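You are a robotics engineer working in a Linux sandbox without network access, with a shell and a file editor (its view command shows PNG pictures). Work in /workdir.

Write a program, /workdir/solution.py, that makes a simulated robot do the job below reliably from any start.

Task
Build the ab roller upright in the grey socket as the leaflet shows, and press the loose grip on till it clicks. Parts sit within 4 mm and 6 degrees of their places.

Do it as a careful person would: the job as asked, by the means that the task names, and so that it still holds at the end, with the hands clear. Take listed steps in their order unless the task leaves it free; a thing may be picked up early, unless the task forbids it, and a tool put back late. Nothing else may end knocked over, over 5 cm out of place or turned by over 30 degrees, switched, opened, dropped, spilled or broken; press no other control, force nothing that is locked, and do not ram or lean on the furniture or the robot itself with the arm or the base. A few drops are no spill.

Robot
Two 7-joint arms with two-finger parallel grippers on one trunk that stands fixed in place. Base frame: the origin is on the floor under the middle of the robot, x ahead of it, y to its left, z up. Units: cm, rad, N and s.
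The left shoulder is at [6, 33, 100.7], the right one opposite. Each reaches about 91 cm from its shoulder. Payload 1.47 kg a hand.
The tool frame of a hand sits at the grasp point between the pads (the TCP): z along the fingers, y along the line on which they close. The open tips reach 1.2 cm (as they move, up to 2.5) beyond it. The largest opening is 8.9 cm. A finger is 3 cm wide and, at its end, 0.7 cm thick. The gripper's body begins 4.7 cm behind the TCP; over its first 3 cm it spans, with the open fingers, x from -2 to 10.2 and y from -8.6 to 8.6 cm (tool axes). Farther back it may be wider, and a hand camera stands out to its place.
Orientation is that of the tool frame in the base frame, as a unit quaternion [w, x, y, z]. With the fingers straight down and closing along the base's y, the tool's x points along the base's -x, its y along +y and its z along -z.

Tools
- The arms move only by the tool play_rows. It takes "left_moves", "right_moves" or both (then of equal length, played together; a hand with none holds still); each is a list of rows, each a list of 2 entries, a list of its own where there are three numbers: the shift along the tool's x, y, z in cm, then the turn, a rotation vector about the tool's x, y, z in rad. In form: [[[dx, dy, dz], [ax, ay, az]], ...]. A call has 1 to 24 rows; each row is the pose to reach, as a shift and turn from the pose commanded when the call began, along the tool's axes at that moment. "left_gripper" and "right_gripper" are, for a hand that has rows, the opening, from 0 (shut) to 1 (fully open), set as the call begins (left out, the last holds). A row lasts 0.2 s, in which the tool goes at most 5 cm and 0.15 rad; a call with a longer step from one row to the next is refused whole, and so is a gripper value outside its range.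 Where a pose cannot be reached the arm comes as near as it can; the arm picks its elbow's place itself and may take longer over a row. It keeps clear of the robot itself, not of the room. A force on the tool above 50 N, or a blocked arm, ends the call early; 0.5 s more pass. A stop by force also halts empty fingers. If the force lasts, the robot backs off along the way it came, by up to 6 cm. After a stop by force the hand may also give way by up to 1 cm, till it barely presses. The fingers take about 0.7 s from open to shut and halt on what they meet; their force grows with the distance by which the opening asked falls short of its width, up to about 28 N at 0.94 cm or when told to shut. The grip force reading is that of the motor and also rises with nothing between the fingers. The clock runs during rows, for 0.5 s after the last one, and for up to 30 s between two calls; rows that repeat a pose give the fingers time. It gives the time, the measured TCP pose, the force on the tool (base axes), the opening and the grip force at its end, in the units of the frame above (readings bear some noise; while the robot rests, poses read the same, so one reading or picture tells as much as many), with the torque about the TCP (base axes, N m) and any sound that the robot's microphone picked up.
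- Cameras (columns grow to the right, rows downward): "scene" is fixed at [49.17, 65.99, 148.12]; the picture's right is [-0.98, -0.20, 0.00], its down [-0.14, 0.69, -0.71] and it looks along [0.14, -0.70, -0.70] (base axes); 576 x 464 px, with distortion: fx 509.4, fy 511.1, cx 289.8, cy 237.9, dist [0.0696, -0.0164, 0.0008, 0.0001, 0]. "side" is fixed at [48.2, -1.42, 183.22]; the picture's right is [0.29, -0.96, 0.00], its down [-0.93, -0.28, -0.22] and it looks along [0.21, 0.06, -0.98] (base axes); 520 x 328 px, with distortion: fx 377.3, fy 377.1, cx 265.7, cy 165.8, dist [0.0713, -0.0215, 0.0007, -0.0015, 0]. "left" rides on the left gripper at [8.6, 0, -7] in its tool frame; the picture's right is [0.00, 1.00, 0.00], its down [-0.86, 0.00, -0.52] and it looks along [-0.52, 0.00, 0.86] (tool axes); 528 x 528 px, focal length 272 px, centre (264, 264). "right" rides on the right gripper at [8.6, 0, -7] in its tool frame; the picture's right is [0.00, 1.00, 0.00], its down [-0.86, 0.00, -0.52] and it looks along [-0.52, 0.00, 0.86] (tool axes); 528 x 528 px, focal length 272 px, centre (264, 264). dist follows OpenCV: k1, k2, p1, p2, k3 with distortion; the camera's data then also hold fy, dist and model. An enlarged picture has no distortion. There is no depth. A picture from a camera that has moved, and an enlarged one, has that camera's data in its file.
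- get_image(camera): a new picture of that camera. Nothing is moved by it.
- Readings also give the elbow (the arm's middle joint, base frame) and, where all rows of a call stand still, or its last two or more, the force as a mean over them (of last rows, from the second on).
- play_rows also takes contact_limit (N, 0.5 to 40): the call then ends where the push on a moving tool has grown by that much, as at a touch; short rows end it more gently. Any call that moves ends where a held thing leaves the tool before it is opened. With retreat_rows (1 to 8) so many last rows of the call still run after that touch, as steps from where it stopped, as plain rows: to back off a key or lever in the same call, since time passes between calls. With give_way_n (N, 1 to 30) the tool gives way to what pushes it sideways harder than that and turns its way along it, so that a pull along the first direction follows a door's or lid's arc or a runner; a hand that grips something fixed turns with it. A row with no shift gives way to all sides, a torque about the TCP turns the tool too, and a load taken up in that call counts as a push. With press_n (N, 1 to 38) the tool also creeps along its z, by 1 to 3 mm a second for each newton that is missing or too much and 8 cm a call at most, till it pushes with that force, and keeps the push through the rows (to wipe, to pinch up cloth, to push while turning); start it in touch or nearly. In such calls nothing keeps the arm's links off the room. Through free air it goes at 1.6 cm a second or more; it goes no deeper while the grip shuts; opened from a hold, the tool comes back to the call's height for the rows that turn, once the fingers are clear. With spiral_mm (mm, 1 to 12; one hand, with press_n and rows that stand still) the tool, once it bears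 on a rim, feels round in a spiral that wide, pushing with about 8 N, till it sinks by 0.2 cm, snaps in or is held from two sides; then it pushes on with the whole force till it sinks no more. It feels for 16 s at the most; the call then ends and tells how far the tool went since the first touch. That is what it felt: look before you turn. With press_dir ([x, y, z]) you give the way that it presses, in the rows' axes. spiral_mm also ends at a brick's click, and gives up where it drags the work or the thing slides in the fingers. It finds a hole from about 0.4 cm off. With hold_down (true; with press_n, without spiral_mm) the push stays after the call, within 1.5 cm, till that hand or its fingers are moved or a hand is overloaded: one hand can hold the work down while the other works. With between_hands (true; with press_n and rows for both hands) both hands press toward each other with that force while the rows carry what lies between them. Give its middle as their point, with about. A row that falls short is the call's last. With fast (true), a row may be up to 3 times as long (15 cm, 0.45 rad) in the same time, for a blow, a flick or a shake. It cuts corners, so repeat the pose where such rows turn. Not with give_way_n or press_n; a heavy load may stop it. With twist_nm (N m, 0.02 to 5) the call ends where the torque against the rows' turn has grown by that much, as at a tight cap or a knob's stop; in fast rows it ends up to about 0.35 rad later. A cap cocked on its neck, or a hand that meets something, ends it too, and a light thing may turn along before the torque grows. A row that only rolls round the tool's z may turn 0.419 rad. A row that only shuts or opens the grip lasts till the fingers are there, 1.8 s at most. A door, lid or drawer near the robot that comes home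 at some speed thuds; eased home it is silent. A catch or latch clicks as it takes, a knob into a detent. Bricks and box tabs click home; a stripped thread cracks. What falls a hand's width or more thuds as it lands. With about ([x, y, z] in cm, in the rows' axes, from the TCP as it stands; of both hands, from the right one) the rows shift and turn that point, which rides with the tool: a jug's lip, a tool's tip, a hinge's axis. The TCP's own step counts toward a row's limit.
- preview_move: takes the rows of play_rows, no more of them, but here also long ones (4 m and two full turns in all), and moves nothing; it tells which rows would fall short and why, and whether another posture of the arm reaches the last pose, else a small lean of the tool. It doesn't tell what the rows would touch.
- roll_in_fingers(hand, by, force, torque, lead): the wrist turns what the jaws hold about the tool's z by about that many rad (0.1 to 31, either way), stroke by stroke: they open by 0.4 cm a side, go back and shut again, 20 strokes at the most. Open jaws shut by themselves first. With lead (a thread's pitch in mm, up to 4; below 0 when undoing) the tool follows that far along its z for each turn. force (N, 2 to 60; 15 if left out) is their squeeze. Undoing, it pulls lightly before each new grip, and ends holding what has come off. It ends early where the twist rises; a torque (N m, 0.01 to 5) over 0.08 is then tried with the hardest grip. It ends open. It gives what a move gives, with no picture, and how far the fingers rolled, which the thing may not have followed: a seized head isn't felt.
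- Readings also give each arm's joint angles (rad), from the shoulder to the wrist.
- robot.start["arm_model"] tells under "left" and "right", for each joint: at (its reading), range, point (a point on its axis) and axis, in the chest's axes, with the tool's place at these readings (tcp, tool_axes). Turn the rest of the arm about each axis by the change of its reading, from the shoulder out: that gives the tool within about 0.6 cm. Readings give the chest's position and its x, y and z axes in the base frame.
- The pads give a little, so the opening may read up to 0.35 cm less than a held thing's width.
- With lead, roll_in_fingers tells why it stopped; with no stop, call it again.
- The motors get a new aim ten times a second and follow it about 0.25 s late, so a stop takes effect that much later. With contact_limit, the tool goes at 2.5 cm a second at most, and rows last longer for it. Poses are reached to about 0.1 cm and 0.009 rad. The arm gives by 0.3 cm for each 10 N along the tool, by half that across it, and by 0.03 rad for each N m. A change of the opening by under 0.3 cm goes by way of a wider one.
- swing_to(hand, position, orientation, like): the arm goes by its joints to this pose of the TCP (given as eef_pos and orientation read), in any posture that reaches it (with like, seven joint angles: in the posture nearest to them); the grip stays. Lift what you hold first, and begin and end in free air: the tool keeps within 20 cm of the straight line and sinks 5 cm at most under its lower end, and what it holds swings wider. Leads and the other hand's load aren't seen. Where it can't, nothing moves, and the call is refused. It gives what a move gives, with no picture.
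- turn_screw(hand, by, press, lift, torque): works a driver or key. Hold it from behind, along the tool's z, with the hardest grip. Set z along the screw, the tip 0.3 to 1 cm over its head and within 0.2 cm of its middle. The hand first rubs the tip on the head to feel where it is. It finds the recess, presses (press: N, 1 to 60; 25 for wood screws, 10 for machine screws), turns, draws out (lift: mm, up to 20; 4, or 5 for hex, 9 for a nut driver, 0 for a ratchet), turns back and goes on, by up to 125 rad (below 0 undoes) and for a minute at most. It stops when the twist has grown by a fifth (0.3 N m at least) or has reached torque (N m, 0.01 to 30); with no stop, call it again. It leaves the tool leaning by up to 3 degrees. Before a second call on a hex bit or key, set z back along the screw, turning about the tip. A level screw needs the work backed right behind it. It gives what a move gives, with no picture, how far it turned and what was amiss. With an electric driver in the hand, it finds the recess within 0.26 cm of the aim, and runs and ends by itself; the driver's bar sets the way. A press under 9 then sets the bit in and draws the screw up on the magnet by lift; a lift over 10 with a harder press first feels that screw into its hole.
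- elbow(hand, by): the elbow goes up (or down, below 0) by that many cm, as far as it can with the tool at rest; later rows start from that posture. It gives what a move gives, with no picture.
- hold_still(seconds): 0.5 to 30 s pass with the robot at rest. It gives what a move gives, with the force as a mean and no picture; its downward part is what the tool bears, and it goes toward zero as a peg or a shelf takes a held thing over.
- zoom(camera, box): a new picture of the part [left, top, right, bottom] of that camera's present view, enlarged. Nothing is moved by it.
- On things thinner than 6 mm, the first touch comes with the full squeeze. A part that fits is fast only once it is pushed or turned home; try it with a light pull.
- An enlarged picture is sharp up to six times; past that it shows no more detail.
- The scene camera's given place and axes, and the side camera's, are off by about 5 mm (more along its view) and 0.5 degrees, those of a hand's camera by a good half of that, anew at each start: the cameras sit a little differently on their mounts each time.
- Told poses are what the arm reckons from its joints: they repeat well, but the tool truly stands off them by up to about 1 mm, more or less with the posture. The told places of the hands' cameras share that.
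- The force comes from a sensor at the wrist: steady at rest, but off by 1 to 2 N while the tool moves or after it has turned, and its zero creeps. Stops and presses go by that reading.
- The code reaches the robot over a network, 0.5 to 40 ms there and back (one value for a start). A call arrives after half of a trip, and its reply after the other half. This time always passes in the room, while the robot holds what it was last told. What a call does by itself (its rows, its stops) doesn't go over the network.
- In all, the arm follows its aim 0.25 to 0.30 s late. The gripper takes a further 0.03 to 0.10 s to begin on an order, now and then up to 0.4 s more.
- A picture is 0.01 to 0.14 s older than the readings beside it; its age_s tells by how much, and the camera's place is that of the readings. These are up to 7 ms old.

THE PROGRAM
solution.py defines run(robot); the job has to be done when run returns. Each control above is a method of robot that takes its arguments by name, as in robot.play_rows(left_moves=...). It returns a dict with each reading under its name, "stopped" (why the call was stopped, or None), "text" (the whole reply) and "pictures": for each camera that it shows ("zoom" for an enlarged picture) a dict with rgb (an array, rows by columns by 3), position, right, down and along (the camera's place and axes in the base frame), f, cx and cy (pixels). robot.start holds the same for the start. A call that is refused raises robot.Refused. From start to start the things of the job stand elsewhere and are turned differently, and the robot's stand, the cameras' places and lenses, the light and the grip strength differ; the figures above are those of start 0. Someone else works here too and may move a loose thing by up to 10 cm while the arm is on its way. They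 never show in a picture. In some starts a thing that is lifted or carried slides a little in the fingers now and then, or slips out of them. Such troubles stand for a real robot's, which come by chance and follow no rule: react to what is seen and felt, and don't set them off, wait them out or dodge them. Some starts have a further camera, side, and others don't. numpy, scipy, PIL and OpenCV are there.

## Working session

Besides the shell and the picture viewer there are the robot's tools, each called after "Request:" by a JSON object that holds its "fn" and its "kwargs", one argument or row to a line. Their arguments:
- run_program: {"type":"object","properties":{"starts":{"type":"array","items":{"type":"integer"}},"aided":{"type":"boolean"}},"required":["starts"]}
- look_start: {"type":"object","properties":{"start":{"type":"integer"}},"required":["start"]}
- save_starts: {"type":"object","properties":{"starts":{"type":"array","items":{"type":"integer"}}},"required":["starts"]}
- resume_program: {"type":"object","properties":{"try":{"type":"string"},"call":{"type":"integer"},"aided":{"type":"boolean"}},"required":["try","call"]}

Start 0 reads:
t: 0.0
left_eef_pos: [41.32, 20.85, 108.08]
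left_orientation: [0.0, 0.0, 1.0, 0.0]
left_ft_force: [0.0, 0.0, 0.0]
left_moment: [0.0, 0.0, 0.0]
left_grip_width: 8.89
left_gripper_force: 0.0
left_joint angles: [0.653, -0.368, -0.26, 2.068, -0.094, 1.431, -2.719]
left_elbow: [2.21, 37.59, 129.89]
right_eef_pos: [44.39, -13.17, 101.41]
right_orientation: [0.0, 0.001, 1.0, 0.0]
right_ft_force: [0.0, 0.0, 0.0]
right_moment: [0.0, 0.0, 0.0]
right_grip_width: 8.89
right_gripper_force: 0.1
right_joint angles: [0.939, -0.168, -0.431, 2.068, -0.073, 1.227, -2.602]
right_elbow: [7.7, -34.38, 130.39]
chest position: [0.02, 0.0, 100.71]
chest axes: [[1.0, 0.0, 0.0], [0.0, 1.0, 0.0], [0.0, 0.0, 1.0]]
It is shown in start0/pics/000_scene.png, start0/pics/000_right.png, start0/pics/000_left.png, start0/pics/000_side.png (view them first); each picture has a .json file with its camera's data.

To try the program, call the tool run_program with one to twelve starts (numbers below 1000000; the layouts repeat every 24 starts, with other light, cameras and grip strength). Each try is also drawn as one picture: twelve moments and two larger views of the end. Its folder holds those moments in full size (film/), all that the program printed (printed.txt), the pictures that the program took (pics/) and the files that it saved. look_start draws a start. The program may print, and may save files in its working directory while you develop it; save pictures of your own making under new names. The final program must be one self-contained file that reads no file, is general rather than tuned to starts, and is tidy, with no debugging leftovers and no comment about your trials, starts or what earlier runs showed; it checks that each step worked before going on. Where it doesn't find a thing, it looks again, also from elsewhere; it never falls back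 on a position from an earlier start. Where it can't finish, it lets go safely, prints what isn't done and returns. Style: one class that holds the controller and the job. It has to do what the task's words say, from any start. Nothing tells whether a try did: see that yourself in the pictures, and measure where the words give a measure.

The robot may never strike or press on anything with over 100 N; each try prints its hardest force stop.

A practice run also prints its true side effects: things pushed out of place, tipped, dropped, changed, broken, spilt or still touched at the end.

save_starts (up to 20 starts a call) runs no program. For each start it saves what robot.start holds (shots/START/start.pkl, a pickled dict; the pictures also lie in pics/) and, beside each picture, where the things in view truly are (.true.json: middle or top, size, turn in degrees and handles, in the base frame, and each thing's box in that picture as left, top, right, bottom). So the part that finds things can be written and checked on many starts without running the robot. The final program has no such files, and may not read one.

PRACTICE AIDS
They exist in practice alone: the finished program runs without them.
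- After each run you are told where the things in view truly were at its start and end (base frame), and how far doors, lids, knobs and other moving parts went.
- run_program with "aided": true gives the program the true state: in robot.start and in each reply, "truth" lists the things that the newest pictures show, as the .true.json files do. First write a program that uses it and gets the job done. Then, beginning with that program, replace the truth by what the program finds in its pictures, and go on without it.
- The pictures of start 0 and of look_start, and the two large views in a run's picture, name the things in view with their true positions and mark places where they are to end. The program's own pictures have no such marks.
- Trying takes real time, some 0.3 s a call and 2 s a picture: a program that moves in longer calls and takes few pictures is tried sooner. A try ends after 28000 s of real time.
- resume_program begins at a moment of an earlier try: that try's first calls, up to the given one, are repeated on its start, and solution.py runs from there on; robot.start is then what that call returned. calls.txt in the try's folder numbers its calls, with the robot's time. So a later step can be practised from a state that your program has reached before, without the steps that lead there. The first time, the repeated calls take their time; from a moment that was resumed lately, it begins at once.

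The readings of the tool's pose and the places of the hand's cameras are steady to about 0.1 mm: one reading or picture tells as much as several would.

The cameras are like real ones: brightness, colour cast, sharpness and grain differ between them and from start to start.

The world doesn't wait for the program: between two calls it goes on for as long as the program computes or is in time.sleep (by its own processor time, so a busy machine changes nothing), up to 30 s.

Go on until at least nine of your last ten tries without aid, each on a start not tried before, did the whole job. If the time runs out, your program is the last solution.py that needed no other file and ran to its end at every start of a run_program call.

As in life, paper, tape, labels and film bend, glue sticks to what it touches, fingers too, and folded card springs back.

```bash
cd /workdir; ls -laR . | head -50; cat start0/pics/*.json; nproc; free -g
```

```text
.:
total 16
drwxr-xr-x  4 agent agent 4096 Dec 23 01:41 .
drwxr-xr-x 22 root  root  4096 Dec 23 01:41 ..
drwxr-xr-x  2 agent agent 4096 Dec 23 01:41 pics
drwxr-xr-x  3 agent agent 4096 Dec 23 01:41 start0

./pics:
total 8
drwxr-xr-x 2 agent agent 4096 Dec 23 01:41 .
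drwxr-xr-x 4 agent agent 4096 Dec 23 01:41 ..

./start0:
total 12
drwxr-xr-x 3 agent agent 4096 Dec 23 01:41 .
drwxr-xr-x 4 agent agent 4096 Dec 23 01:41 ..
drwxr-xr-x 2 agent agent 4096 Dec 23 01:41 pics

./start0/pics:
total 1336
drwxr-xr-x 2 agent agent   4096 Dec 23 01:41 .
drwxr-xr-x 3 agent agent   4096 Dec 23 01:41 ..
-rw-r--r-- 1 agent agent    193 Jan  1  1970 000_left.json
-rw-r--r-- 1 agent agent 317157 Jan  1  1970 000_left.png
-rw-r--r-- 1 agent agent    193 Jan  1  1970 000_right.json
-rw-r--r-- 1 agent agent 392743 Jan  1  1970 000_right.png
-rw-r--r-- 1 agent agent    272 Jan  1  1970 000_scene.json
-rw-r--r-- 1 agent agent 385881 Jan  1  1970 000_scene.png
-rw-r--r-- 1 agent agent    274 Jan  1  1970 000_side.json
-rw-r--r-- 1 agent agent 239383 Jan  1  1970 000_side.png
{"position": [32.75, 20.76, 115.23], "right": [-0.0024, 1.0, 0.0004], "down": [0.8562, 0.0019, 0.5166], "along": [0.5166, 0.0016, -0.8562], "f": 272.1, "cx": 264.0, "cy": 264.0, "age_s": 0.017}{"position": [35.79, -13.21, 108.45], "right": [0.001, 1.0, 0.0012], "down": [0.8564, -0.0014, 0.5162], "along": [0.5162, 0.0005, -0.8564], "f": 272.1, "cx": 264.0, "cy": 264.0, "age_s": 0.018}{"position": [49.17, 65.99, 148.12], "right": [-0.9807, -0.1955, 0.0], "down": [-0.1369, 0.6869, -0.7137], "along": [0.1395, -0.7, -0.7004], "f": 509.4, "cx": 289.8, "cy": 237.9, "fy": 511.1, "dist": [0.0696, -0.0164, 0.0008, 0.0001, 0], "model": "radial", "age_s": 0.043}{"position": [48.2, -1.42, 183.22], "right": [0.2893, -0.9572, 0.0], "down": [-0.9338, -0.2823, -0.2198], "along": [0.2104, 0.0636, -0.9755], "f": 377.3, "cx": 265.7, "cy": 165.8, "fy": 377.1, "dist": [0.0713, -0.0215, 0.0007, -0.0015, 0], "model": "radial", "age_s": 0.035}2
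               total        used        free      shared  buff/cache   available
Mem:               3           0           3           0           0           3
Swap:              0           0           0
```

View /workdir/start0/pics/000_scene.png

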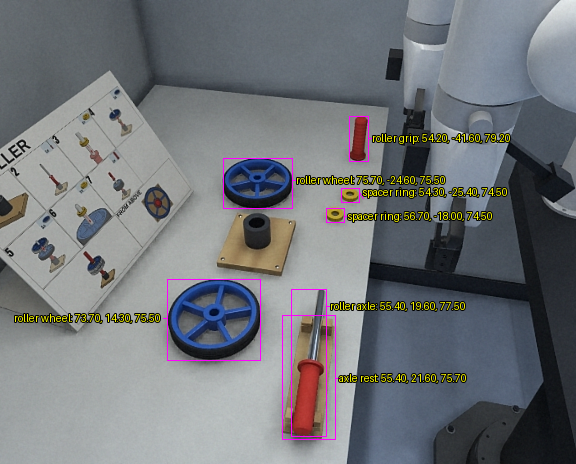

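View /workdir/start0/pics/000_right.png

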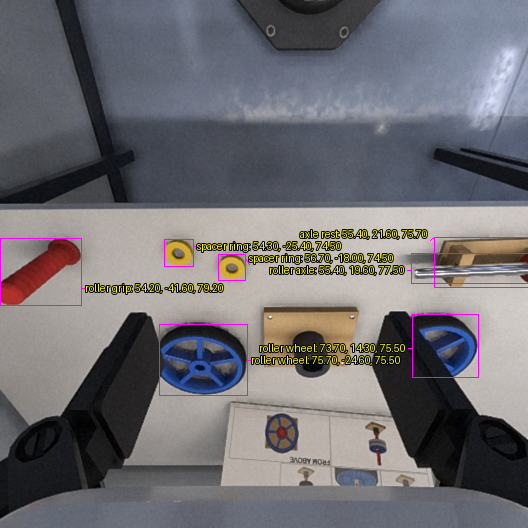

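View /workdir/start0/pics/000_left.png

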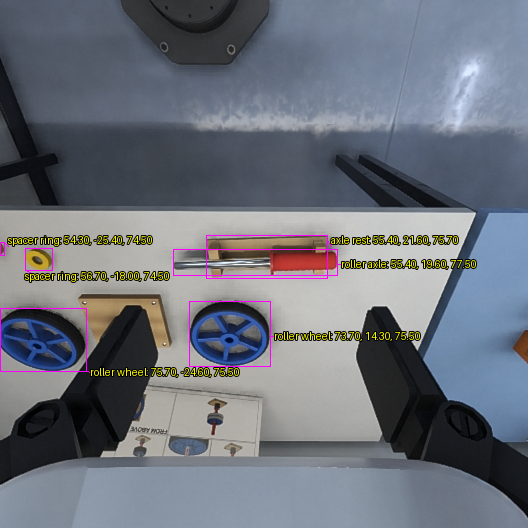

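View /workdir/start0/pics/000_side.png

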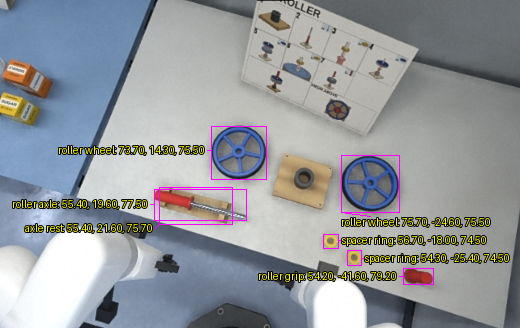

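Request:
{"fn": "save_starts", "kwargs": {
  "starts": [0,1,2,3,4,5,6,7,8,9,10,11,12,13,14,15,16,17,18,19]
}}

```text
shots/0: start.pkl, pics/000_scene.true.json, pics/000_right.true.json, pics/000_left.true.json, pics/000_side.true.json
shots/1: start.pkl, pics/000_scene.true.json, pics/000_right.true.json, pics/000_left.true.json, pics/000_side.true.json
shots/2: start.pkl, pics/000_scene.true.json, pics/000_right.true.json, pics/000_left.true.json, pics/000_side.true.json
shots/3: start.pkl, pics/000_scene.true.json, pics/000_right.true.json, pics/000_left.true.json, pics/000_side.true.json
shots/4: start.pkl, pics/000_scene.true.json, pics/000_right.true.json, pics/000_left.true.json, pics/000_side.true.json
shots/5: start.pkl, pics/000_scene.true.json, pics/000_right.true.json, pics/000_left.true.json, pics/000_side.true.json
shots/6: start.pkl, pics/000_scene.true.json, pics/000_right.true.json, pics/000_left.true.json, pics/000_side.true.json
shots/7: start.pkl, pics/000_scene.true.json, pics/000_right.true.json, pics/000_left.true.json, pics/000_side.true.json
shots/8: start.pkl, pics/000_scene.true.json, pics/000_right.true.json, pics/000_left.true.json, pics/000_side.true.json
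shots/9: start.pkl, pics/000_scene.true.json, pics/000_right.true.json, pics/000_left.true.json, pics/000_side.true.json
shots/10: start.pkl, pics/000_scene.true.json, pics/000_right.true.json, pics/000_left.true.json, pics/000_side.true.json
shots/11: start.pkl, pics/000_scene.true.json, pics/000_right.true.json, pics/000_left.true.json, pics/000_side.true.json
shots/12: start.pkl, pics/000_scene.true.json, pics/000_right.true.json, pics/000_left.true.json, pics/000_side.true.json
shots/13: start.pkl, pics/000_scene.true.json, pics/000_right.true.json, pics/000_left.true.json, pics/000_side.true.json
shots/14: start.pkl, pics/000_scene.true.json, pics/000_right.true.json, pics/000_left.true.json, pics/000_side.true.json
shots/15: start.pkl, pics/000_scene.true.json, pics/000_right.true.json, pics/000_left.true.json, pics/000_side.true.json
shots/16: start.pkl, pics/000_scene.true.json, pics/000_right.true.json, pics/000_left.true.json, pics/000_side.true.json
shots/17: start.pkl, pics/000_scene.true.json, pics/000_right.true.json, pics/000_left.true.json, pics/000_side.true.json
shots/18: start.pkl, pics/000_scene.true.json, pics/000_right.true.json, pics/000_left.true.json, pics/000_side.true.json
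shots/19: start.pkl, pics/000_scene.true.json, pics/000_right.true.json, pics/000_left.true.json, pics/000_side.true.json
```

```bash
cd /workdir; ls shots shots/0 shots/0/pics; cat shots/0/pics/*scene.true.json; python -c "
import pickle
d=pickle.load(open('shots/0/start.pkl','rb'))
for k,v in d.items():
    if k=='pictures':
        for c,p in v.items(): print(c,{a:(b if a!='rgb' else b.shape) for a,b in p.items()})
    else: print(k,repr(v))
"; python --version; pip list 2>/dev/null
```

```text
shots:
0
1
10
11
12
13
14
15
16
17
18
19
2
3
4
5
6
7
8
9

shots/0:
pics
start.pkl

shots/0/pics:
000_left.json
000_left.png
000_left.true.json
000_right.json
000_right.png
000_right.true.json
000_scene.json
000_scene.png
000_scene.true.json
000_side.json
000_side.png
000_side.true.json
{"time_s": 0.0, "things": [{"name": "roller axle", "centre": [55.4, 19.6, 77.5], "size": [4.2, 4.2, 26.1], "yaw": 2.0, "tilt": 90, "foot_top_z": [75.3, 79.7], "box": [291, 289, 326, 436]}, {"name": "spacer ring", "centre": [56.7, -18.0, 74.5], "size": [3.8, 3.8, 1.0], "yaw": -51.0, "tilt": 0, "foot_top_z": [74.0, 75.0], "box": [326, 208, 344, 222]}, {"name": "roller wheel", "centre": [73.7, 14.3, 75.5], "size": [16.0, 16.0, 3.0], "yaw": -157.0, "tilt": 0, "foot_top_z": [74.0, 77.0], "box": [167, 279, 260, 360]}, {"name": "roller wheel", "centre": [75.7, -24.6, 75.5], "size": [16.0, 16.0, 3.0], "yaw": -41.0, "tilt": 0, "foot_top_z": [74.0, 77.0], "box": [223, 158, 292, 208]}, {"name": "spacer ring", "centre": [54.3, -25.4, 74.5], "size": [3.8, 3.8, 1.0], "yaw": -73.0, "tilt": 0, "foot_top_z": [74.0, 75.0], "box": [341, 188, 359, 202]}, {"name": "roller grip", "centre": [54.2, -41.6, 79.2], "size": [4.2, 4.2, 10.5], "yaw": -93.0, "tilt": 0, "foot_top_z": [74.0, 84.5], "box": [349, 116, 368, 161]},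 {"name": "axle rest", "centre": [55.4, 21.6, 75.7], "size": [20.0, 6.0, 3.5], "yaw": -88.0, "tilt": 0, "foot_top_z": [74.0, 77.5], "box": [282, 315, 335, 439]}]}stopped None
text 't: 0.0\nleft_eef_pos: [41.32, 20.85, 108.08]\nleft_orientation: [0.0, 0.0, 1.0, 0.0]\nleft_ft_force: [0.0, 0.0, 0.0]\nleft_moment: [0.0, 0.0, 0.0]\nleft_grip_width: 8.89\nleft_gripper_force: 0.0\nleft_joint angles: [0.653, -0.368, -0.26, 2.068, -0.094, 1.431, -2.719]\nleft_elbow: [2.21, 37.59, 129.89]\nright_eef_pos: [44.39, -13.17, 101.41]\nright_orientation: [0.0, 0.001, 1.0, 0.0]\nright_ft_force: [0.0, 0.0, 0.0]\nright_moment: [0.0, 0.0, 0.0]\nright_grip_width: 8.89\nright_gripper_force: 0.1\nright_joint angles: [0.939, -0.168, -0.431, 2.068, -0.073, 1.227, -2.602]\nright_elbow: [7.7, -34.38, 130.39]\nchest position: [0.02, 0.0, 100.71]\nchest axes: [[1.0, 0.0, 0.0], [0.0, 1.0, 0.0], [0.0, 0.0, 1.0]]'
t 0.0
left_eef_pos [41.32, 20.85, 108.08]
left_orientation [0.0, 0.0, 1.0, 0.0]
left_ft_force [0.0, 0.0, 0.0]
left_moment [0.0, 0.0, 0.0]
left_grip_width 8.89
left_gripper_force 0.0
left_joint angles [0.653, -0.368, -0.26, 2.068, -0.094, 1.431, -2.719]
left_elbow [2.21, 37.59, 129.89]
right_eef_pos [44.39, -13.17, 101.41]
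right_orientation [0.0, 0.001, 1.0, 0.0]
right_ft_force [0.0, 0.0, 0.0]
right_moment [0.0, 0.0, 0.0]
right_grip_width 8.89
right_gripper_force 0.1
right_joint angles [0.939, -0.168, -0.431, 2.068, -0.073, 1.227, -2.602]
right_elbow [7.7, -34.38, 130.39]
chest position [0.02, 0.0, 100.71]
chest axes [[1.0, 0.0, 0.0], [0.0, 1.0, 0.0], [0.0, 0.0, 1.0]]
scene {'position': array([ 49.17,  65.99, 148.12]), 'right': array([-0.9807, -0.1955,  0.    ]), 'down': array([-0.1369,  0.6869, -0.7137]), 'along': array([ 0.1395, -0.7   , -0.7004]), 'f': 509.4, 'cx': 289.8, 'cy': 237.9, 'fy': 511.1, 'dist': array([ 0.0696, -0.0164,  0.0008,  0.0001,  0.    ]), 'model': 'radial', 'age_s': 0.043, 'rgb': (464, 576, 3)}
right {'position': array([ 35.79, -13.21, 108.45]), 'right': array([0.001 , 1.    , 0.0012]), 'down': array([ 0.8564, -0.0014,  0.5162]), 'along': array([ 5.162e-01,  5.000e-04, -8.564e-01]), 'f': 272.1, 'cx': 264.0, 'cy': 264.0, 'age_s': 0.018, 'rgb': (528, 528, 3)}
left {'position': array([ 32.75,  20.76, 115.23]), 'right': array([-2.4e-03,  1.0e+00,  4.0e-04]), 'down': array([0.8562, 0.0019, 0.5166]), 'along': array([ 0.5166,  0.0016, -0.8562]), 'f': 272.1, 'cx': 264.0, 'cy': 264.0, 'age_s': 0.017, 'rgb': (528, 528, 3)}
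side {'position': array([ 48.2 ,  -1.42, 183.22]), 'right': array([ 0.2893, -0.9572,  0.    ]), 'down': array([-0.9338, -0.2823, -0.2198]), 'along': array([ 0.2104,  0.0636, -0.9755]), 'f': 377.3, 'cx': 265.7, 'cy': 165.8, 'fy': 377.1, 'dist': array([ 0.0713, -0.0215,  0.0007, -0.0015,  0.    ]), 'model': 'radial', 'age_s': 0.035, 'rgb': (328, 520, 3)}
arm_model {'left': {'at': [0.65275, -0.36914, -0.26075, 2.06822, -0.09355, 1.43204, -2.71905], 'range': [[-3.05433, 3.05433], [-2.02458, 2.05949], [-3.05433, 3.05433], [-0.05236, 3.15905], [-3.05433, 3.05433], [-1.65806, 3.10669], [-3.05433, 3.05433]], 'point': [[6.0, 33.0, 0.0], [6.0, 33.0, 0.0], [-2.4, 39.42, 27.33], [2.18, 37.62, 29.16], [34.4, 23.96, 32.05], [34.4, 23.96, 32.05], [41.33, 20.84, 22.35]], 'axis': [[0.0, 0.0, -1.0], [0.6074, 0.7944, 0.0], [0.2866, -0.2192, -0.9326], [0.3959, 0.9136, -0.093], [-0.9035, 0.4057, 0.1386], [0.4096, 0.9123, -0.0004], [0.0004, 0.0003, 1.0]], 'slides': [False, False, False, False, False, False, False], 'tcp': [41.32, 20.84, 7.37], 'tool_axes': [[-1.0, -0.0006, 0.0004], [-0.0006, 1.0, -0.0003], [-0.0004, -0.0003, -1.0]]}, 'right': {'at': [0.93881, -0.16703, -0.43162, 2.06804, -0.07295, 1.22662, -2.60194], 'range': [[-3.05433, 3.05433], [-2.02458, 2.05949], [-3.05433, 3.05433], [-0.05236, 3.15905], [-3.05433, 3.05433], [-1.65806, 3.10669], [-3.05433, 3.05433]], 'point': [[6.0, -33.0, 0.0], [6.0, -33.0, 0.0], [3.12, -36.93, 28.89], [7.67, -34.43, 29.69], [37.9, -17.08, 25.39], [37.9, -17.08, 25.39], [44.42, -13.19, 15.69]], 'axis': [[0.0, 0.0, 1.0], [-0.8068, 0.5908, 0.0], [-0.0982, -0.1341, 0.9861], [-0.4891, 0.8695, 0.0695], [0.8085, 0.4818, -0.3378], [-0.5117, 0.8592, 0.0009], [-0.0008, 0.0006, -1.0]], 'slides': [False, False, False, False, False, False, False], 'tcp': [44.41, -13.18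, 0.71], 'tool_axes': [[-1.0, 0.0025, 0.0008], [0.0025, 1.0, 0.0006], [-0.0008, 0.0006, -1.0]]}}
Python 3.13.15
```

Request:
{"fn": "save_starts", "kwargs": {
  "starts": [20,21,22,23,24,25,26,27,28,29,30,31,32,33,34,35,36,37,38,39]
}}

```text
shots/20: start.pkl, pics/000_scene.true.json, pics/000_right.true.json, pics/000_left.true.json, pics/000_side.true.json
shots/21: start.pkl, pics/000_scene.true.json, pics/000_right.true.json, pics/000_left.true.json, pics/000_side.true.json
shots/22: start.pkl, pics/000_scene.true.json, pics/000_right.true.json, pics/000_left.true.json, pics/000_side.true.json
shots/23: start.pkl, pics/000_scene.true.json, pics/000_right.true.json, pics/000_left.true.json, pics/000_side.true.json
shots/24: start.pkl, pics/000_scene.true.json, pics/000_right.true.json, pics/000_left.true.json, pics/000_side.true.json
shots/25: start.pkl, pics/000_scene.true.json, pics/000_right.true.json, pics/000_left.true.json, pics/000_side.true.json
shots/26: start.pkl, pics/000_scene.true.json, pics/000_right.true.json, pics/000_left.true.json, pics/000_side.true.json
shots/27: start.pkl, pics/000_scene.true.json, pics/000_right.true.json, pics/000_left.true.json, pics/000_side.true.json
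shots/28: start.pkl, pics/000_scene.true.json, pics/000_right.true.json, pics/000_left.true.json, pics/000_side.true.json
shots/29: start.pkl, pics/000_scene.true.json, pics/000_right.true.json, pics/000_left.true.json, pics/000_side.true.json
shots/30: start.pkl, pics/000_scene.true.json, pics/000_right.true.json, pics/000_left.true.json, pics/000_side.true.json
shots/31: start.pkl, pics/000_scene.true.json, pics/000_right.true.json, pics/000_left.true.json, pics/000_side.true.json
shots/32: start.pkl, pics/000_scene.true.json, pics/000_right.true.json, pics/000_left.true.json, pics/000_side.true.json
shots/33: start.pkl, pics/000_scene.true.json, pics/000_right.true.json, pics/000_left.true.json, pics/000_side.true.json
shots/34: start.pkl, pics/000_scene.true.json, pics/000_right.true.json, pics/000_left.true.json, pics/000_side.true.json
shots/35: start.pkl, pics/000_scene.true.json, pics/000_right.true.json, pics/000_left.true.json, pics/000_side.true.json
shots/36: start.pkl, pics/000_scene.true.json, pics/000_right.true.json, pics/000_left.true.json, pics/000_side.true.json
shots/37: start.pkl, pics/000_scene.true.json, pics/000_right.true.json, pics/000_left.true.json, pics/000_side.true.json
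shots/38: start.pkl, pics/000_scene.true.json, pics/000_right.true.json, pics/000_left.true.json, pics/000_side.true.json
shots/39: start.pkl, pics/000_scene.true.json, pics/000_right.true.json, pics/000_left.true.json, pics/000_side.true.json
```

```bash
cd /workdir; cat > /tmp/ov.py <<'E'
import pickle, json, glob, numpy as np
from PIL import Image
for s in range(26):
    d=pickle.load(open(f'shots/{s}/start.pkl','rb'))
    th={}
    for f in glob.glob(f'shots/{s}/pics/*.true.json'):
        for t in json.load(open(f))['things']:
            th[(t['name'],tuple(t['centre']))]=t
    print('==',s,d['left_eef_pos'],d['right_eef_pos'],d['chest position'],list(d['pictures']), d['pictures']['scene']['position'])
    for k in sorted(th):
        t=th[k]; print('   ',t['name'],t['centre'],t['size'],t['yaw'],t['tilt'],t['foot_top_z'], {a:b for a,b in t.items() if a not in('name','centre','size','yaw','tilt','foot_top_z','box')})
for g in range(2):
    W=Image.new('RGB',(4*500,3*400))
    for i in range(12):
        d=pickle.load(open(f'shots/{g*12+i}/start.pkl','rb'))
        W.paste(Image.fromarray(d['pictures']['scene']['rgb']).resize((500,400)),((i%4)*500,(i//4)*400))
    W.save(f'/tmp/sc{g}.png')
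E
python /tmp/ov.py
```

```text
== 0 [41.32, 20.85, 108.08] [44.39, -13.17, 101.41] [0.02, 0.0, 100.71] ['scene', 'right', 'left', 'side'] [ 49.17  65.99 148.12]
    axle rest [55.4, 21.6, 75.7] [20.0, 6.0, 3.5] -88.0 0 [74.0, 77.5] {}
    roller axle [55.4, 19.6, 77.5] [4.2, 4.2, 26.1] 2.0 90 [75.3, 79.7] {}
    roller grip [54.2, -41.6, 79.2] [4.2, 4.2, 10.5] -93.0 0 [74.0, 84.5] {}
    roller wheel [73.7, 14.3, 75.5] [16.0, 16.0, 3.0] -157.0 0 [74.0, 77.0] {}
    roller wheel [75.7, -24.6, 75.5] [16.0, 16.0, 3.0] -41.0 0 [74.0, 77.0] {}
    spacer ring [54.3, -25.4, 74.5] [3.8, 3.8, 1.0] -73.0 0 [74.0, 75.0] {}
    spacer ring [56.7, -18.0, 74.5] [3.8, 3.8, 1.0] -51.0 0 [74.0, 75.0] {}
== 1 [34.37, 18.73, 111.18] [37.91, -9.83, 110.22] [0.01, 0.0, 100.69] ['scene', 'right', 'left', 'side'] [ 27.67  75.13 189.63]
    axle rest [54.9, 22.4, 75.7] [20.0, 6.0, 3.5] -103.0 0 [74.0, 77.5] {}
    roller axle [54.4, 20.5, 77.5] [4.2, 4.2, 26.1] -13.0 90 [75.3, 79.7] {}
    roller grip [54.2, -42.6, 79.2] [4.2, 4.2, 10.5] -71.0 0 [74.0, 84.5] {}
    roller wheel [72.9, -27.5, 75.5] [16.0, 16.0, 3.0] -5.0 0 [74.0, 77.0] {}
    roller wheel [75.3, 25.6, 75.5] [16.0, 16.0, 3.0] -161.0 0 [74.0, 77.0] {}
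    spacer ring [57.5, -30.2, 74.5] [3.8, 3.8, 1.0] -62.0 0 [74.0, 75.0] {}
    spacer ring [62.2, -10.2, 74.5] [3.8, 3.8, 1.0] -34.0 0 [74.0, 75.0] {}
== 2 [46.34, 26.86, 101.95] [37.63, -10.77, 110.12] [-0.0, -0.01, 100.7] ['scene', 'right', 'left', 'side'] [ 18.4  -59.45 150.63]
    axle rest [58.0, 27.0, 75.7] [20.0, 6.0, 3.5] -100.0 0 [74.0, 77.5] {}
    roller axle [57.6, 25.0, 77.5] [4.2, 4.2, 26.1] -10.0 90 [75.3, 79.7] {}
    roller grip [62.3, -40.4, 79.2] [4.2, 4.2, 10.5] -87.0 0 [74.0, 84.5] {}
    roller wheel [75.3, 24.3, 75.5] [16.0, 16.0, 3.0] -148.0 0 [74.0, 77.0] {}
    roller wheel [75.9, -32.9, 75.5] [16.0, 16.0, 3.0] -11.0 0 [74.0, 77.0] {}
    spacer ring [61.0, -19.7, 74.5] [3.8, 3.8, 1.0] -9.0 0 [74.0, 75.0] {}
    spacer ring [61.7, -9.2, 74.5] [3.8, 3.8, 1.0] -94.0 0 [74.0, 75.0] {}
== 3 [45.69, 22.95, 109.05] [35.8, -16.0, 110.62] [-0.01, 0.0, 100.71] ['scene', 'right', 'left', 'side'] [ 28.8   64.44 142.4 ]
    axle rest [56.0, 17.1, 75.7] [20.0, 6.0, 3.5] -84.0 0 [74.0, 77.5] {}
    roller axle [56.2, 15.1, 77.5] [4.2, 4.2, 26.1] 6.0 90 [75.3, 79.7] {}
    roller grip [54.7, -42.6, 79.2] [4.2, 4.2, 10.5] -63.0 0 [74.0, 84.5] {}
    roller wheel [73.1, 20.7, 75.5] [16.0, 16.0, 3.0] -127.0 0 [74.0, 77.0] {}
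    roller wheel [73.7, -26.6, 75.5] [16.0, 16.0, 3.0] -25.0 0 [74.0, 77.0] {}
    spacer ring [53.8, -22.3, 74.5] [3.8, 3.8, 1.0] -73.0 0 [74.0, 75.0] {}
    spacer ring [54.2, -30.0, 74.5] [3.8, 3.8, 1.0] -34.0 0 [74.0, 75.0] {}
== 4 [43.27, 16.37, 106.47] [37.12, -12.39, 109.27] [-0.0, 0.01, 100.7] ['scene', 'right', 'left', 'side'] [ 45.28 -54.71 165.62]
    axle rest [54.7, 15.3, 75.7] [20.0, 6.0, 3.5] -82.0 0 [74.0, 77.5] {}
    roller axle [54.9, 13.3, 77.5] [4.2, 4.2, 26.1] 8.0 90 [75.3, 79.7] {}
    roller grip [58.0, -37.9, 79.2] [4.2, 4.2, 10.5] -84.0 0 [74.0, 84.5] {}
    roller wheel [74.6, 17.1, 75.5] [16.0, 16.0, 3.0] -114.0 0 [74.0, 77.0] {}
    roller wheel [75.9, -26.4, 75.5] [16.0, 16.0, 3.0] -23.0 0 [74.0, 77.0] {}
    spacer ring [54.2, -21.5, 74.5] [3.8, 3.8, 1.0] -53.0 0 [74.0, 75.0] {}
    spacer ring [54.7, -30.8, 74.5] [3.8, 3.8, 1.0] -42.0 0 [74.0, 75.0] {}
== 5 [47.59, 24.26, 101.64] [42.88, -17.41, 102.9] [-0.0, 0.01, 100.7] ['scene', 'right', 'left', 'side'] [ 41.23 -56.86 172.28]
    axle rest [57.9, 12.0, 75.7] [20.0, 6.0, 3.5] -94.0 0 [74.0, 77.5] {}
    roller axle [57.7, 9.9, 77.5] [4.2, 4.2, 26.1] -4.0 90 [75.3, 79.7] {}
    roller grip [62.6, -45.7, 79.2] [4.2, 4.2, 10.5] -90.0 0 [74.0, 84.5] {}
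    roller wheel [76.3, 25.3, 75.5] [16.0, 16.0, 3.0] -142.0 0 [74.0, 77.0] {}
    roller wheel [77.3, -27.3, 75.5] [16.0, 16.0, 3.0] -38.0 0 [74.0, 77.0] {}
    spacer ring [54.4, -15.7, 74.5] [3.8, 3.8, 1.0] -36.0 0 [74.0, 75.0] {}
    spacer ring [61.4, -23.0, 74.5] [3.8, 3.8, 1.0] -56.0 0 [74.0, 75.0] {}
== 6 [35.05, 60.55, 108.84] [35.52, -60.06, 102.31] [0.01, 0.01, 100.7] ['scene', 'right', 'left', 'side'] [ 35.32  62.23 183.55]
    roller axle [56.7, 14.0, 77.5] [4.2, 4.2, 26.1] -21.0 90 [75.3, 79.7] {}
    roller grip [52.9, -43.2, 79.2] [4.2, 4.2, 10.5] -115.0 0 [74.0, 84.5] {}
    roller wheel [76.9, 22.5, 75.5] [16.0, 16.0, 3.0] -162.0 0 [74.0, 77.0] {}
    roller wheel [77.6, -33.9, 75.5] [16.0, 16.0, 3.0] -20.0 0 [74.0, 77.0] {}
    spacer ring [55.9, -23.6, 74.5] [3.8, 3.8, 1.0] -92.0 0 [74.0, 75.0] {}
    spacer ring [61.1, -32.1, 74.5] [3.8, 3.8, 1.0] -37.0 0 [74.0, 75.0] {}
== 7 [35.38, 16.87, 111.26] [35.83, -15.86, 109.62] [-0.01, -0.0, 100.7] ['scene', 'right', 'left', 'side'] [ 38.19  58.7  152.02]
    axle rest [54.8, 22.2, 75.7] [20.0, 6.0, 3.5] -81.0 0 [74.0, 77.5] {}
    roller axle [55.0, 20.2, 77.5] [4.2, 4.2, 26.1] 9.0 90 [75.3, 79.7] {}
    roller grip [68.9, -46.5, 79.2] [4.2, 4.2, 10.5] -88.0 0 [74.0, 84.5] {}
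    roller wheel [73.0, 18.7, 75.5] [16.0, 16.0, 3.0] -163.0 0 [74.0, 77.0] {}
    roller wheel [76.6, -32.7, 75.5] [16.0, 16.0, 3.0] -17.0 0 [74.0, 77.0] {}
    spacer ring [53.8, -32.8, 74.5] [3.8, 3.8, 1.0] -51.0 0 [74.0, 75.0] {}
    spacer ring [58.3, -22.7, 74.5] [3.8, 3.8, 1.0] -29.0 0 [74.0, 75.0] {}
== 8 [41.51, 20.46, 108.65] [41.12, -21.33, 104.0] [-0.01, 0.01, 100.68] ['scene', 'right', 'left', 'side'] [ 45.29  80.93 183.81]
    axle rest [55.6, 13.1, 75.7] [20.0, 6.0, 3.5] -80.0 0 [74.0, 77.5] {}
    roller axle [55.9, 11.1, 77.5] [4.2, 4.2, 26.1] 10.0 90 [75.3, 79.7] {}
    roller grip [53.8, -42.2, 79.2] [4.2, 4.2, 10.5] -104.0 0 [74.0, 84.5] {}
    roller wheel [74.8, 20.1, 75.5] [16.0, 16.0, 3.0] -123.0 0 [74.0, 77.0] {}
    roller wheel [76.1, -27.1, 75.5] [16.0, 16.0, 3.0] -28.0 0 [74.0, 77.0] {}
    spacer ring [59.6, -31.4, 74.5] [3.8, 3.8, 1.0] -72.0 0 [74.0, 75.0] {}
    spacer ring [61.0, -21.8, 74.5] [3.8, 3.8, 1.0] -24.0 0 [74.0, 75.0] {}
== 9 [42.72, 17.85, 107.21] [41.44, -20.62, 105.66] [-0.01, 0.01, 100.7] ['scene', 'right', 'left', 'side'] [105.73  58.72 193.64]
    axle rest [54.6, 17.7, 75.7] [20.0, 6.0, 3.5] -84.0 0 [74.0, 77.5] {}
    roller axle [54.8, 15.7, 77.5] [4.2, 4.2, 26.1] 6.0 90 [75.3, 79.7] {}
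    roller grip [63.9, -44.4, 79.2] [4.2, 4.2, 10.5] -62.0 0 [74.0, 84.5] {}
    roller wheel [74.5, -23.7, 75.5] [16.0, 16.0, 3.0] -64.0 0 [74.0, 77.0] {}
    roller wheel [76.0, 19.0, 75.5] [16.0, 16.0, 3.0] -153.0 0 [74.0, 77.0] {}
    spacer ring [52.5, -25.2, 74.5] [3.8, 3.8, 1.0] -40.0 0 [74.0, 75.0] {}
    spacer ring [53.9, -12.4, 74.5] [3.8, 3.8, 1.0] -62.0 0 [74.0, 75.0] {}
== 10 [42.95, 17.22, 104.12] [44.85, -11.36, 103.06] [-0.01, -0.01, 100.69] ['scene', 'right', 'left', 'side'] [ 86.97  49.82 166.04]
    axle rest [56.5, 21.7, 75.7] [20.0, 6.0, 3.5] -101.0 0 [74.0, 77.5] {}
    roller axle [56.0, 19.7, 77.5] [4.2, 4.2, 26.1] -11.0 90 [75.3, 79.7] {}
    roller grip [62.3, -44.9, 79.2] [4.2, 4.2, 10.5] -68.0 0 [74.0, 84.5] {}
    roller wheel [75.9, -29.8, 75.5] [16.0, 16.0, 3.0] -28.0 0 [74.0, 77.0] {}
    roller wheel [76.0, 25.2, 75.5] [16.0, 16.0, 3.0] -164.0 0 [74.0, 77.0] {}
    spacer ring [54.3, -27.2, 74.5] [3.8, 3.8, 1.0] -51.0 0 [74.0, 75.0] {}
    spacer ring [54.7, -20.4, 74.5] [3.8, 3.8, 1.0] -57.0 0 [74.0, 75.0] {}
== 11 [45.07, 21.41, 101.0] [43.13, -16.81, 101.25] [0.01, 0.02, 100.7] ['scene', 'right', 'left', 'side'] [ 49.85  53.33 160.96]
    axle rest [54.7, 24.3, 75.7] [20.0, 6.0, 3.5] -97.0 0 [74.0, 77.5] {}
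    roller axle [54.4, 22.3, 77.5] [4.2, 4.2, 26.1] -7.0 90 [75.3, 79.7] {}
    roller grip [69.9, -39.3, 79.2] [4.2, 4.2, 10.5] -108.0 0 [74.0, 84.5] {}
    roller wheel [72.5, -24.2, 75.5] [16.0, 16.0, 3.0] -16.0 0 [74.0, 77.0] {}
    roller wheel [73.7, 17.6, 75.5] [16.0, 16.0, 3.0] -162.0 0 [74.0, 77.0] {}
    spacer ring [52.9, -30.5, 74.5] [3.8, 3.8, 1.0] -39.0 0 [74.0, 75.0] {}
    spacer ring [58.4, -19.6, 74.5] [3.8, 3.8, 1.0] -91.0 0 [74.0, 75.0] {}
== 12 [42.13, 19.07, 104.96] [36.95, -12.99, 108.46] [-0.01, 0.0, 100.69] ['scene', 'right', 'left', 'side'] [ 28.96 -52.88 166.06]
    axle rest [57.6, 12.3, 75.7] [20.0, 6.0, 3.5] -92.0 0 [74.0, 77.5] {}
    roller axle [57.5, 10.3, 77.5] [4.2, 4.2, 26.1] -2.0 90 [75.3, 79.7] {}
    roller grip [58.3, -44.5, 79.2] [4.2, 4.2, 10.5] -79.0 0 [74.0, 84.5] {}
    roller wheel [74.4, 22.7, 75.5] [16.0, 16.0, 3.0] -147.0 0 [74.0, 77.0] {}
    roller wheel [78.1, -31.1, 75.5] [16.0, 16.0, 3.0] -30.0 0 [74.0, 77.0] {}
    spacer ring [54.5, -18.7, 74.5] [3.8, 3.8, 1.0] -90.0 0 [74.0, 75.0] {}
    spacer ring [58.5, -32.2, 74.5] [3.8, 3.8, 1.0] -21.0 0 [74.0, 75.0] {}
== 13 [44.24, 13.46, 101.14] [42.94, -17.19, 103.03] [-0.0, -0.01, 100.72] ['scene', 'right', 'left', 'side'] [ 40.68  70.8  141.87]
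    axle rest [57.6, 11.7, 75.7] [20.0, 6.0, 3.5] -104.0 0 [74.0, 77.5] {}
    roller axle [57.0, 9.7, 77.5] [4.2, 4.2, 26.1] -14.0 90 [75.3, 79.7] {}
    roller grip [70.4, -46.1, 79.2] [4.2, 4.2, 10.5] -87.0 0 [74.0, 84.5] {}
    roller wheel [75.6, -24.2, 75.5] [16.0, 16.0, 3.0] -47.0 0 [74.0, 77.0] {}
    roller wheel [76.2, 22.8, 75.5] [16.0, 16.0, 3.0] -165.0 0 [74.0, 77.0] {}
    spacer ring [53.2, -20.4, 74.5] [3.8, 3.8, 1.0] -69.0 0 [74.0, 75.0] {}
    spacer ring [58.5, -32.8, 74.5] [3.8, 3.8, 1.0] -39.0 0 [74.0, 75.0] {}
== 14 [42.14, 19.14, 104.04] [43.47, -15.75, 106.64] [-0.0, 0.01, 100.71] ['scene', 'right', 'left', 'side'] [ 47.34  55.43 159.28]
    axle rest [57.6, 14.3, 75.7] [20.0, 6.0, 3.5] -104.0 0 [74.0, 77.5] {}
    roller axle [57.1, 12.3, 77.5] [4.2, 4.2, 26.1] -14.0 90 [75.3, 79.7] {}
    roller grip [67.8, -46.5, 79.2] [4.2, 4.2, 10.5] -98.0 0 [74.0, 84.5] {}
    roller wheel [73.3, -25.4, 75.5] [16.0, 16.0, 3.0] -60.0 0 [74.0, 77.0] {}
    roller wheel [74.9, 23.0, 75.5] [16.0, 16.0, 3.0] -176.0 0 [74.0, 77.0] {}
    spacer ring [57.1, -21.1, 74.5] [3.8, 3.8, 1.0] -73.0 0 [74.0, 75.0] {}
    spacer ring [57.2, -10.6, 74.5] [3.8, 3.8, 1.0] -32.0 0 [74.0, 75.0] {}
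== 15 [41.14, 21.19, 103.57] [37.19, -12.29, 106.88] [0.01, -0.0, 100.68] ['scene', 'right', 'left', 'side'] [  9.88 -58.   142.9 ]
    axle rest [55.0, 21.4, 75.7] [20.0, 6.0, 3.5] -91.0 0 [74.0, 77.5] {}
    roller axle [54.9, 19.4, 77.5] [4.2, 4.2, 26.1] -1.0 90 [75.3, 79.7] {}
    roller grip [68.2, -40.7, 79.2] [4.2, 4.2, 10.5] -55.0 0 [74.0, 84.5] {}
    roller wheel [73.5, 13.3, 75.5] [16.0, 16.0, 3.0] -173.0 0 [74.0, 77.0] {}
    roller wheel [74.2, -24.0, 75.5] [16.0, 16.0, 3.0] -45.0 0 [74.0, 77.0] {}
    spacer ring [53.2, -22.1, 74.5] [3.8, 3.8, 1.0] -48.0 0 [74.0, 75.0] {}
    spacer ring [53.3, -31.5, 74.5] [3.8, 3.8, 1.0] -38.0 0 [74.0, 75.0] {}
== 16 [42.25, 18.97, 105.72] [42.57, -18.32, 107.87] [0.0, -0.01, 100.7] ['scene', 'right', 'left', 'side'] [ 44.21  65.76 190.01]
    axle rest [55.3, 17.0, 75.7] [20.0, 6.0, 3.5] -85.0 0 [74.0, 77.5] {}
    roller axle [55.4, 14.9, 77.5] [4.2, 4.2, 26.1] 5.0 90 [75.3, 79.7] {}
    roller grip [55.7, -39.2, 79.2] [4.2, 4.2, 10.5] -101.0 0 [74.0, 84.5] {}
    roller wheel [72.0, 15.2, 75.5] [16.0, 16.0, 3.0] -169.0 0 [74.0, 77.0] {}
    roller wheel [77.5, -25.1, 75.5] [16.0, 16.0, 3.0] -19.0 0 [74.0, 77.0] {}
    spacer ring [55.1, -14.5, 74.5] [3.8, 3.8, 1.0] -24.0 0 [74.0, 75.0] {}
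    spacer ring [61.7, -19.6, 74.5] [3.8, 3.8, 1.0] -5.0 0 [74.0, 75.0] {}
== 17 [41.26, 21.06, 104.32] [43.57, -15.79, 101.23] [0.02, -0.03, 100.71] ['scene', 'right', 'left', 'side'] [ 46.61  72.19 143.82]
    axle rest [57.2, 19.9, 75.7] [20.0, 6.0, 3.5] -85.0 0 [74.0, 77.5] {}
    roller axle [57.3, 17.9, 77.5] [4.2, 4.2, 26.1] 5.0 90 [75.3, 79.7] {}
    roller grip [60.4, -38.3, 79.2] [4.2, 4.2, 10.5] -120.0 0 [74.0, 84.5] {}
    roller wheel [73.2, 22.6, 75.5] [16.0, 16.0, 3.0] -159.0 0 [74.0, 77.0] {}
    roller wheel [76.4, -30.0, 75.5] [16.0, 16.0, 3.0] -29.0 0 [74.0, 77.0] {}
    spacer ring [53.0, -32.3, 74.5] [3.8, 3.8, 1.0] -45.0 0 [74.0, 75.0] {}
    spacer ring [55.9, -23.1, 74.5] [3.8, 3.8, 1.0] -34.0 0 [74.0, 75.0] {}
== 18 [39.16, 24.65, 110.77] [42.74, -17.73, 102.01] [0.0, -0.01, 100.71] ['scene', 'right', 'left', 'side'] [ 49.51  48.76 171.03]
    axle rest [56.8, 24.3, 75.7] [20.0, 6.0, 3.5] -99.0 0 [74.0, 77.5] {}
    roller axle [56.4, 22.3, 77.5] [4.2, 4.2, 26.1] -9.0 90 [75.3, 79.7] {}
    roller grip [69.2, -44.7, 79.2] [4.2, 4.2, 10.5] -116.0 0 [74.0, 84.5] {}
    roller wheel [73.7, -27.1, 75.5] [16.0, 16.0, 3.0] -22.0 0 [74.0, 77.0] {}
    roller wheel [76.7, 25.6, 75.5] [16.0, 16.0, 3.0] -163.0 0 [74.0, 77.0] {}
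    spacer ring [53.5, -22.0, 74.5] [3.8, 3.8, 1.0] -52.0 0 [74.0, 75.0] {}
    spacer ring [56.2, -29.8, 74.5] [3.8, 3.8, 1.0] -40.0 0 [74.0, 75.0] {}
== 19 [40.26, 22.81, 105.49] [36.15, -59.36, 107.61] [-0.01, 0.01, 100.7] ['scene', 'right', 'left', 'side'] [ 89.01  60.41 158.19]
    axle rest [55.7, 24.8, 75.7] [20.0, 6.0, 3.5] -93.0 0 [74.0, 77.5] {}
    roller axle [55.5, 22.7, 77.5] [4.2, 4.2, 26.1] -3.0 90 [75.3, 79.7] {}
    roller grip [57.9, -38.8, 79.2] [4.2, 4.2, 10.5] -55.0 0 [74.0, 84.5] {}
    roller wheel [71.2, 16.1, 75.5] [16.0, 16.0, 3.0] -171.0 0 [74.0, 77.0] {}
    roller wheel [76.0, -22.0, 75.5] [16.0, 16.0, 3.0] -29.0 0 [74.0, 77.0] {}
    spacer ring [59.3, -20.3, 74.5] [3.8, 3.8, 1.0] -25.0 0 [74.0, 75.0] {}
    spacer ring [59.7, -28.4, 74.5] [3.8, 3.8, 1.0] -67.0 0 [74.0, 75.0] {}
== 20 [43.87, 14.9, 102.79] [41.26, -20.99, 107.5] [-0.0, 0.01, 100.7] ['scene', 'right', 'left', 'side'] [ 46.89  43.43 164.7 ]
    axle rest [55.3, 18.4, 75.7] [20.0, 6.0, 3.5] -77.0 0 [74.0, 77.5] {}
    roller axle [55.7, 16.4, 77.5] [4.2, 4.2, 26.1] 13.0 90 [75.3, 79.7] {}
    roller grip [74.3, -40.4, 79.2] [4.2, 4.2, 10.5] -85.0 0 [74.0, 84.5] {}
    roller wheel [71.7, -23.4, 75.5] [16.0, 16.0, 3.0] -12.0 0 [74.0, 77.0] {}
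    roller wheel [73.5, 10.1, 75.5] [16.0, 16.0, 3.0] -174.0 0 [74.0, 77.0] {}
    spacer ring [52.9, -9.8, 74.5] [3.8, 3.8, 1.0] -65.0 0 [74.0, 75.0] {}
    spacer ring [54.2, -25.5, 74.5] [3.8, 3.8, 1.0] -59.0 0 [74.0, 75.0] {}
== 21 [42.51, 18.31, 107.74] [42.92, -17.27, 104.56] [-0.01, 0.01, 100.7] ['scene', 'right', 'left', 'side'] [ 55.14  66.32 156.08]
    axle rest [54.9, 14.8, 75.7] [20.0, 6.0, 3.5] -81.0 0 [74.0, 77.5] {}
    roller axle [55.2, 12.8, 77.5] [4.2, 4.2, 26.1] 9.0 90 [75.3, 79.7] {}
    roller grip [58.2, -42.1, 79.2] [4.2, 4.2, 10.5] -117.0 0 [74.0, 84.5] {}
    roller wheel [75.5, 24.1, 75.5] [16.0, 16.0, 3.0] -119.0 0 [74.0, 77.0] {}
    roller wheel [75.7, -23.3, 75.5] [16.0, 16.0, 3.0] -27.0 0 [74.0, 77.0] {}
    spacer ring [59.6, -18.3, 74.5] [3.8, 3.8, 1.0] -46.0 0 [74.0, 75.0] {}
    spacer ring [60.0, -28.9, 74.5] [3.8, 3.8, 1.0] -7.0 0 [74.0, 75.0] {}
== 22 [55.3, 29.97, 102.29] [43.84, -14.79, 100.5] [0.0, -0.01, 100.68] ['scene', 'right', 'left', 'side'] [ 45.28 -53.52 164.6 ]
    axle rest [53.0, 15.7, 75.7] [20.0, 6.0, 3.5] -88.0 0 [74.0, 77.5] {}
    roller axle [53.1, 13.7, 77.5] [4.2, 4.2, 26.1] 2.0 90 [75.3, 79.7] {}
    roller grip [70.0, -38.1, 79.2] [4.2, 4.2, 10.5] -109.0 0 [74.0, 84.5] {}
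    roller wheel [69.8, 11.4, 75.5] [16.0, 16.0, 3.0] 178.0 0 [74.0, 77.0] {}
    roller wheel [74.1, -21.9, 75.5] [16.0, 16.0, 3.0] -50.0 0 [74.0, 77.0] {}
    spacer ring [52.6, -13.5, 74.5] [3.8, 3.8, 1.0] -52.0 0 [74.0, 75.0] {}
    spacer ring [55.8, -21.3, 74.5] [3.8, 3.8, 1.0] -25.0 0 [74.0, 75.0] {}
== 23 [40.48, 22.4, 105.48] [37.28, -12.05, 109.45] [-0.0, -0.0, 100.69] ['scene', 'right', 'left', 'side'] [ 53.06  87.35 183.97]
    axle rest [58.8, 15.6, 75.7] [20.0, 6.0, 3.5] -81.0 0 [74.0, 77.5] {}
    roller axle [59.1, 13.5, 77.5] [4.2, 4.2, 26.1] 9.0 90 [75.3, 79.7] {}
    roller grip [54.5, -37.5, 79.2] [4.2, 4.2, 10.5] -93.0 0 [74.0, 84.5] {}
    roller wheel [76.9, 25.4, 75.5] [16.0, 16.0, 3.0] -143.0 0 [74.0, 77.0] {}
    roller wheel [77.9, -31.9, 75.5] [16.0, 16.0, 3.0] -66.0 0 [74.0, 77.0] {}
    spacer ring [57.0, -19.7, 74.5] [3.8, 3.8, 1.0] -30.0 0 [74.0, 75.0] {}
    spacer ring [61.9, -29.7, 74.5] [3.8, 3.8, 1.0] -43.0 0 [74.0, 75.0] {}
== 24 [43.08, 16.81, 105.24] [42.81, -17.6, 107.29] [0.0, -0.01, 100.69] ['scene', 'right', 'left', 'side'] [ 59.68  71.24 142.19]
    axle rest [55.4, 21.6, 75.7] [20.0, 6.0, 3.5] -88.0 0 [74.0, 77.5] {}
    roller axle [55.4, 19.6, 77.5] [4.2, 4.2, 26.1] 2.0 90 [75.3, 79.7] {}
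    roller grip [54.2, -41.6, 79.2] [4.2, 4.2, 10.5] -93.0 0 [74.0, 84.5] {}
    roller wheel [73.7, 14.3, 75.5] [16.0, 16.0, 3.0] -157.0 0 [74.0, 77.0] {}
    roller wheel [75.7, -24.6, 75.5] [16.0, 16.0, 3.0] -41.0 0 [74.0, 77.0] {}
    spacer ring [54.3, -25.4, 74.5] [3.8, 3.8, 1.0] -73.0 0 [74.0, 75.0] {}
    spacer ring [56.7, -18.0, 74.5] [3.8, 3.8, 1.0] -51.0 0 [74.0, 75.0] {}
== 25 [34.87, 17.79, 109.77] [37.93, -9.74, 106.18] [-0.01, -0.01, 100.68] ['scene', 'right', 'left', 'side'] [ 40.24 -57.36 169.02]
    axle rest [54.9, 22.4, 75.7] [20.0, 6.0, 3.5] -103.0 0 [74.0, 77.5] {}
    roller axle [54.4, 20.5, 77.5] [4.2, 4.2, 26.1] -13.0 90 [75.3, 79.7] {}
    roller grip [54.2, -42.6, 79.2] [4.2, 4.2, 10.5] -71.0 0 [74.0, 84.5] {}
    roller wheel [72.9, -27.5, 75.5] [16.0, 16.0, 3.0] -5.0 0 [74.0, 77.0] {}
    roller wheel [75.3, 25.6, 75.5] [16.0, 16.0, 3.0] -161.0 0 [74.0, 77.0] {}
    spacer ring [57.5, -30.2, 74.5] [3.8, 3.8, 1.0] -62.0 0 [74.0, 75.0] {}
    spacer ring [62.2, -10.2, 74.5] [3.8, 3.8, 1.0] -34.0 0 [74.0, 75.0] {}
```

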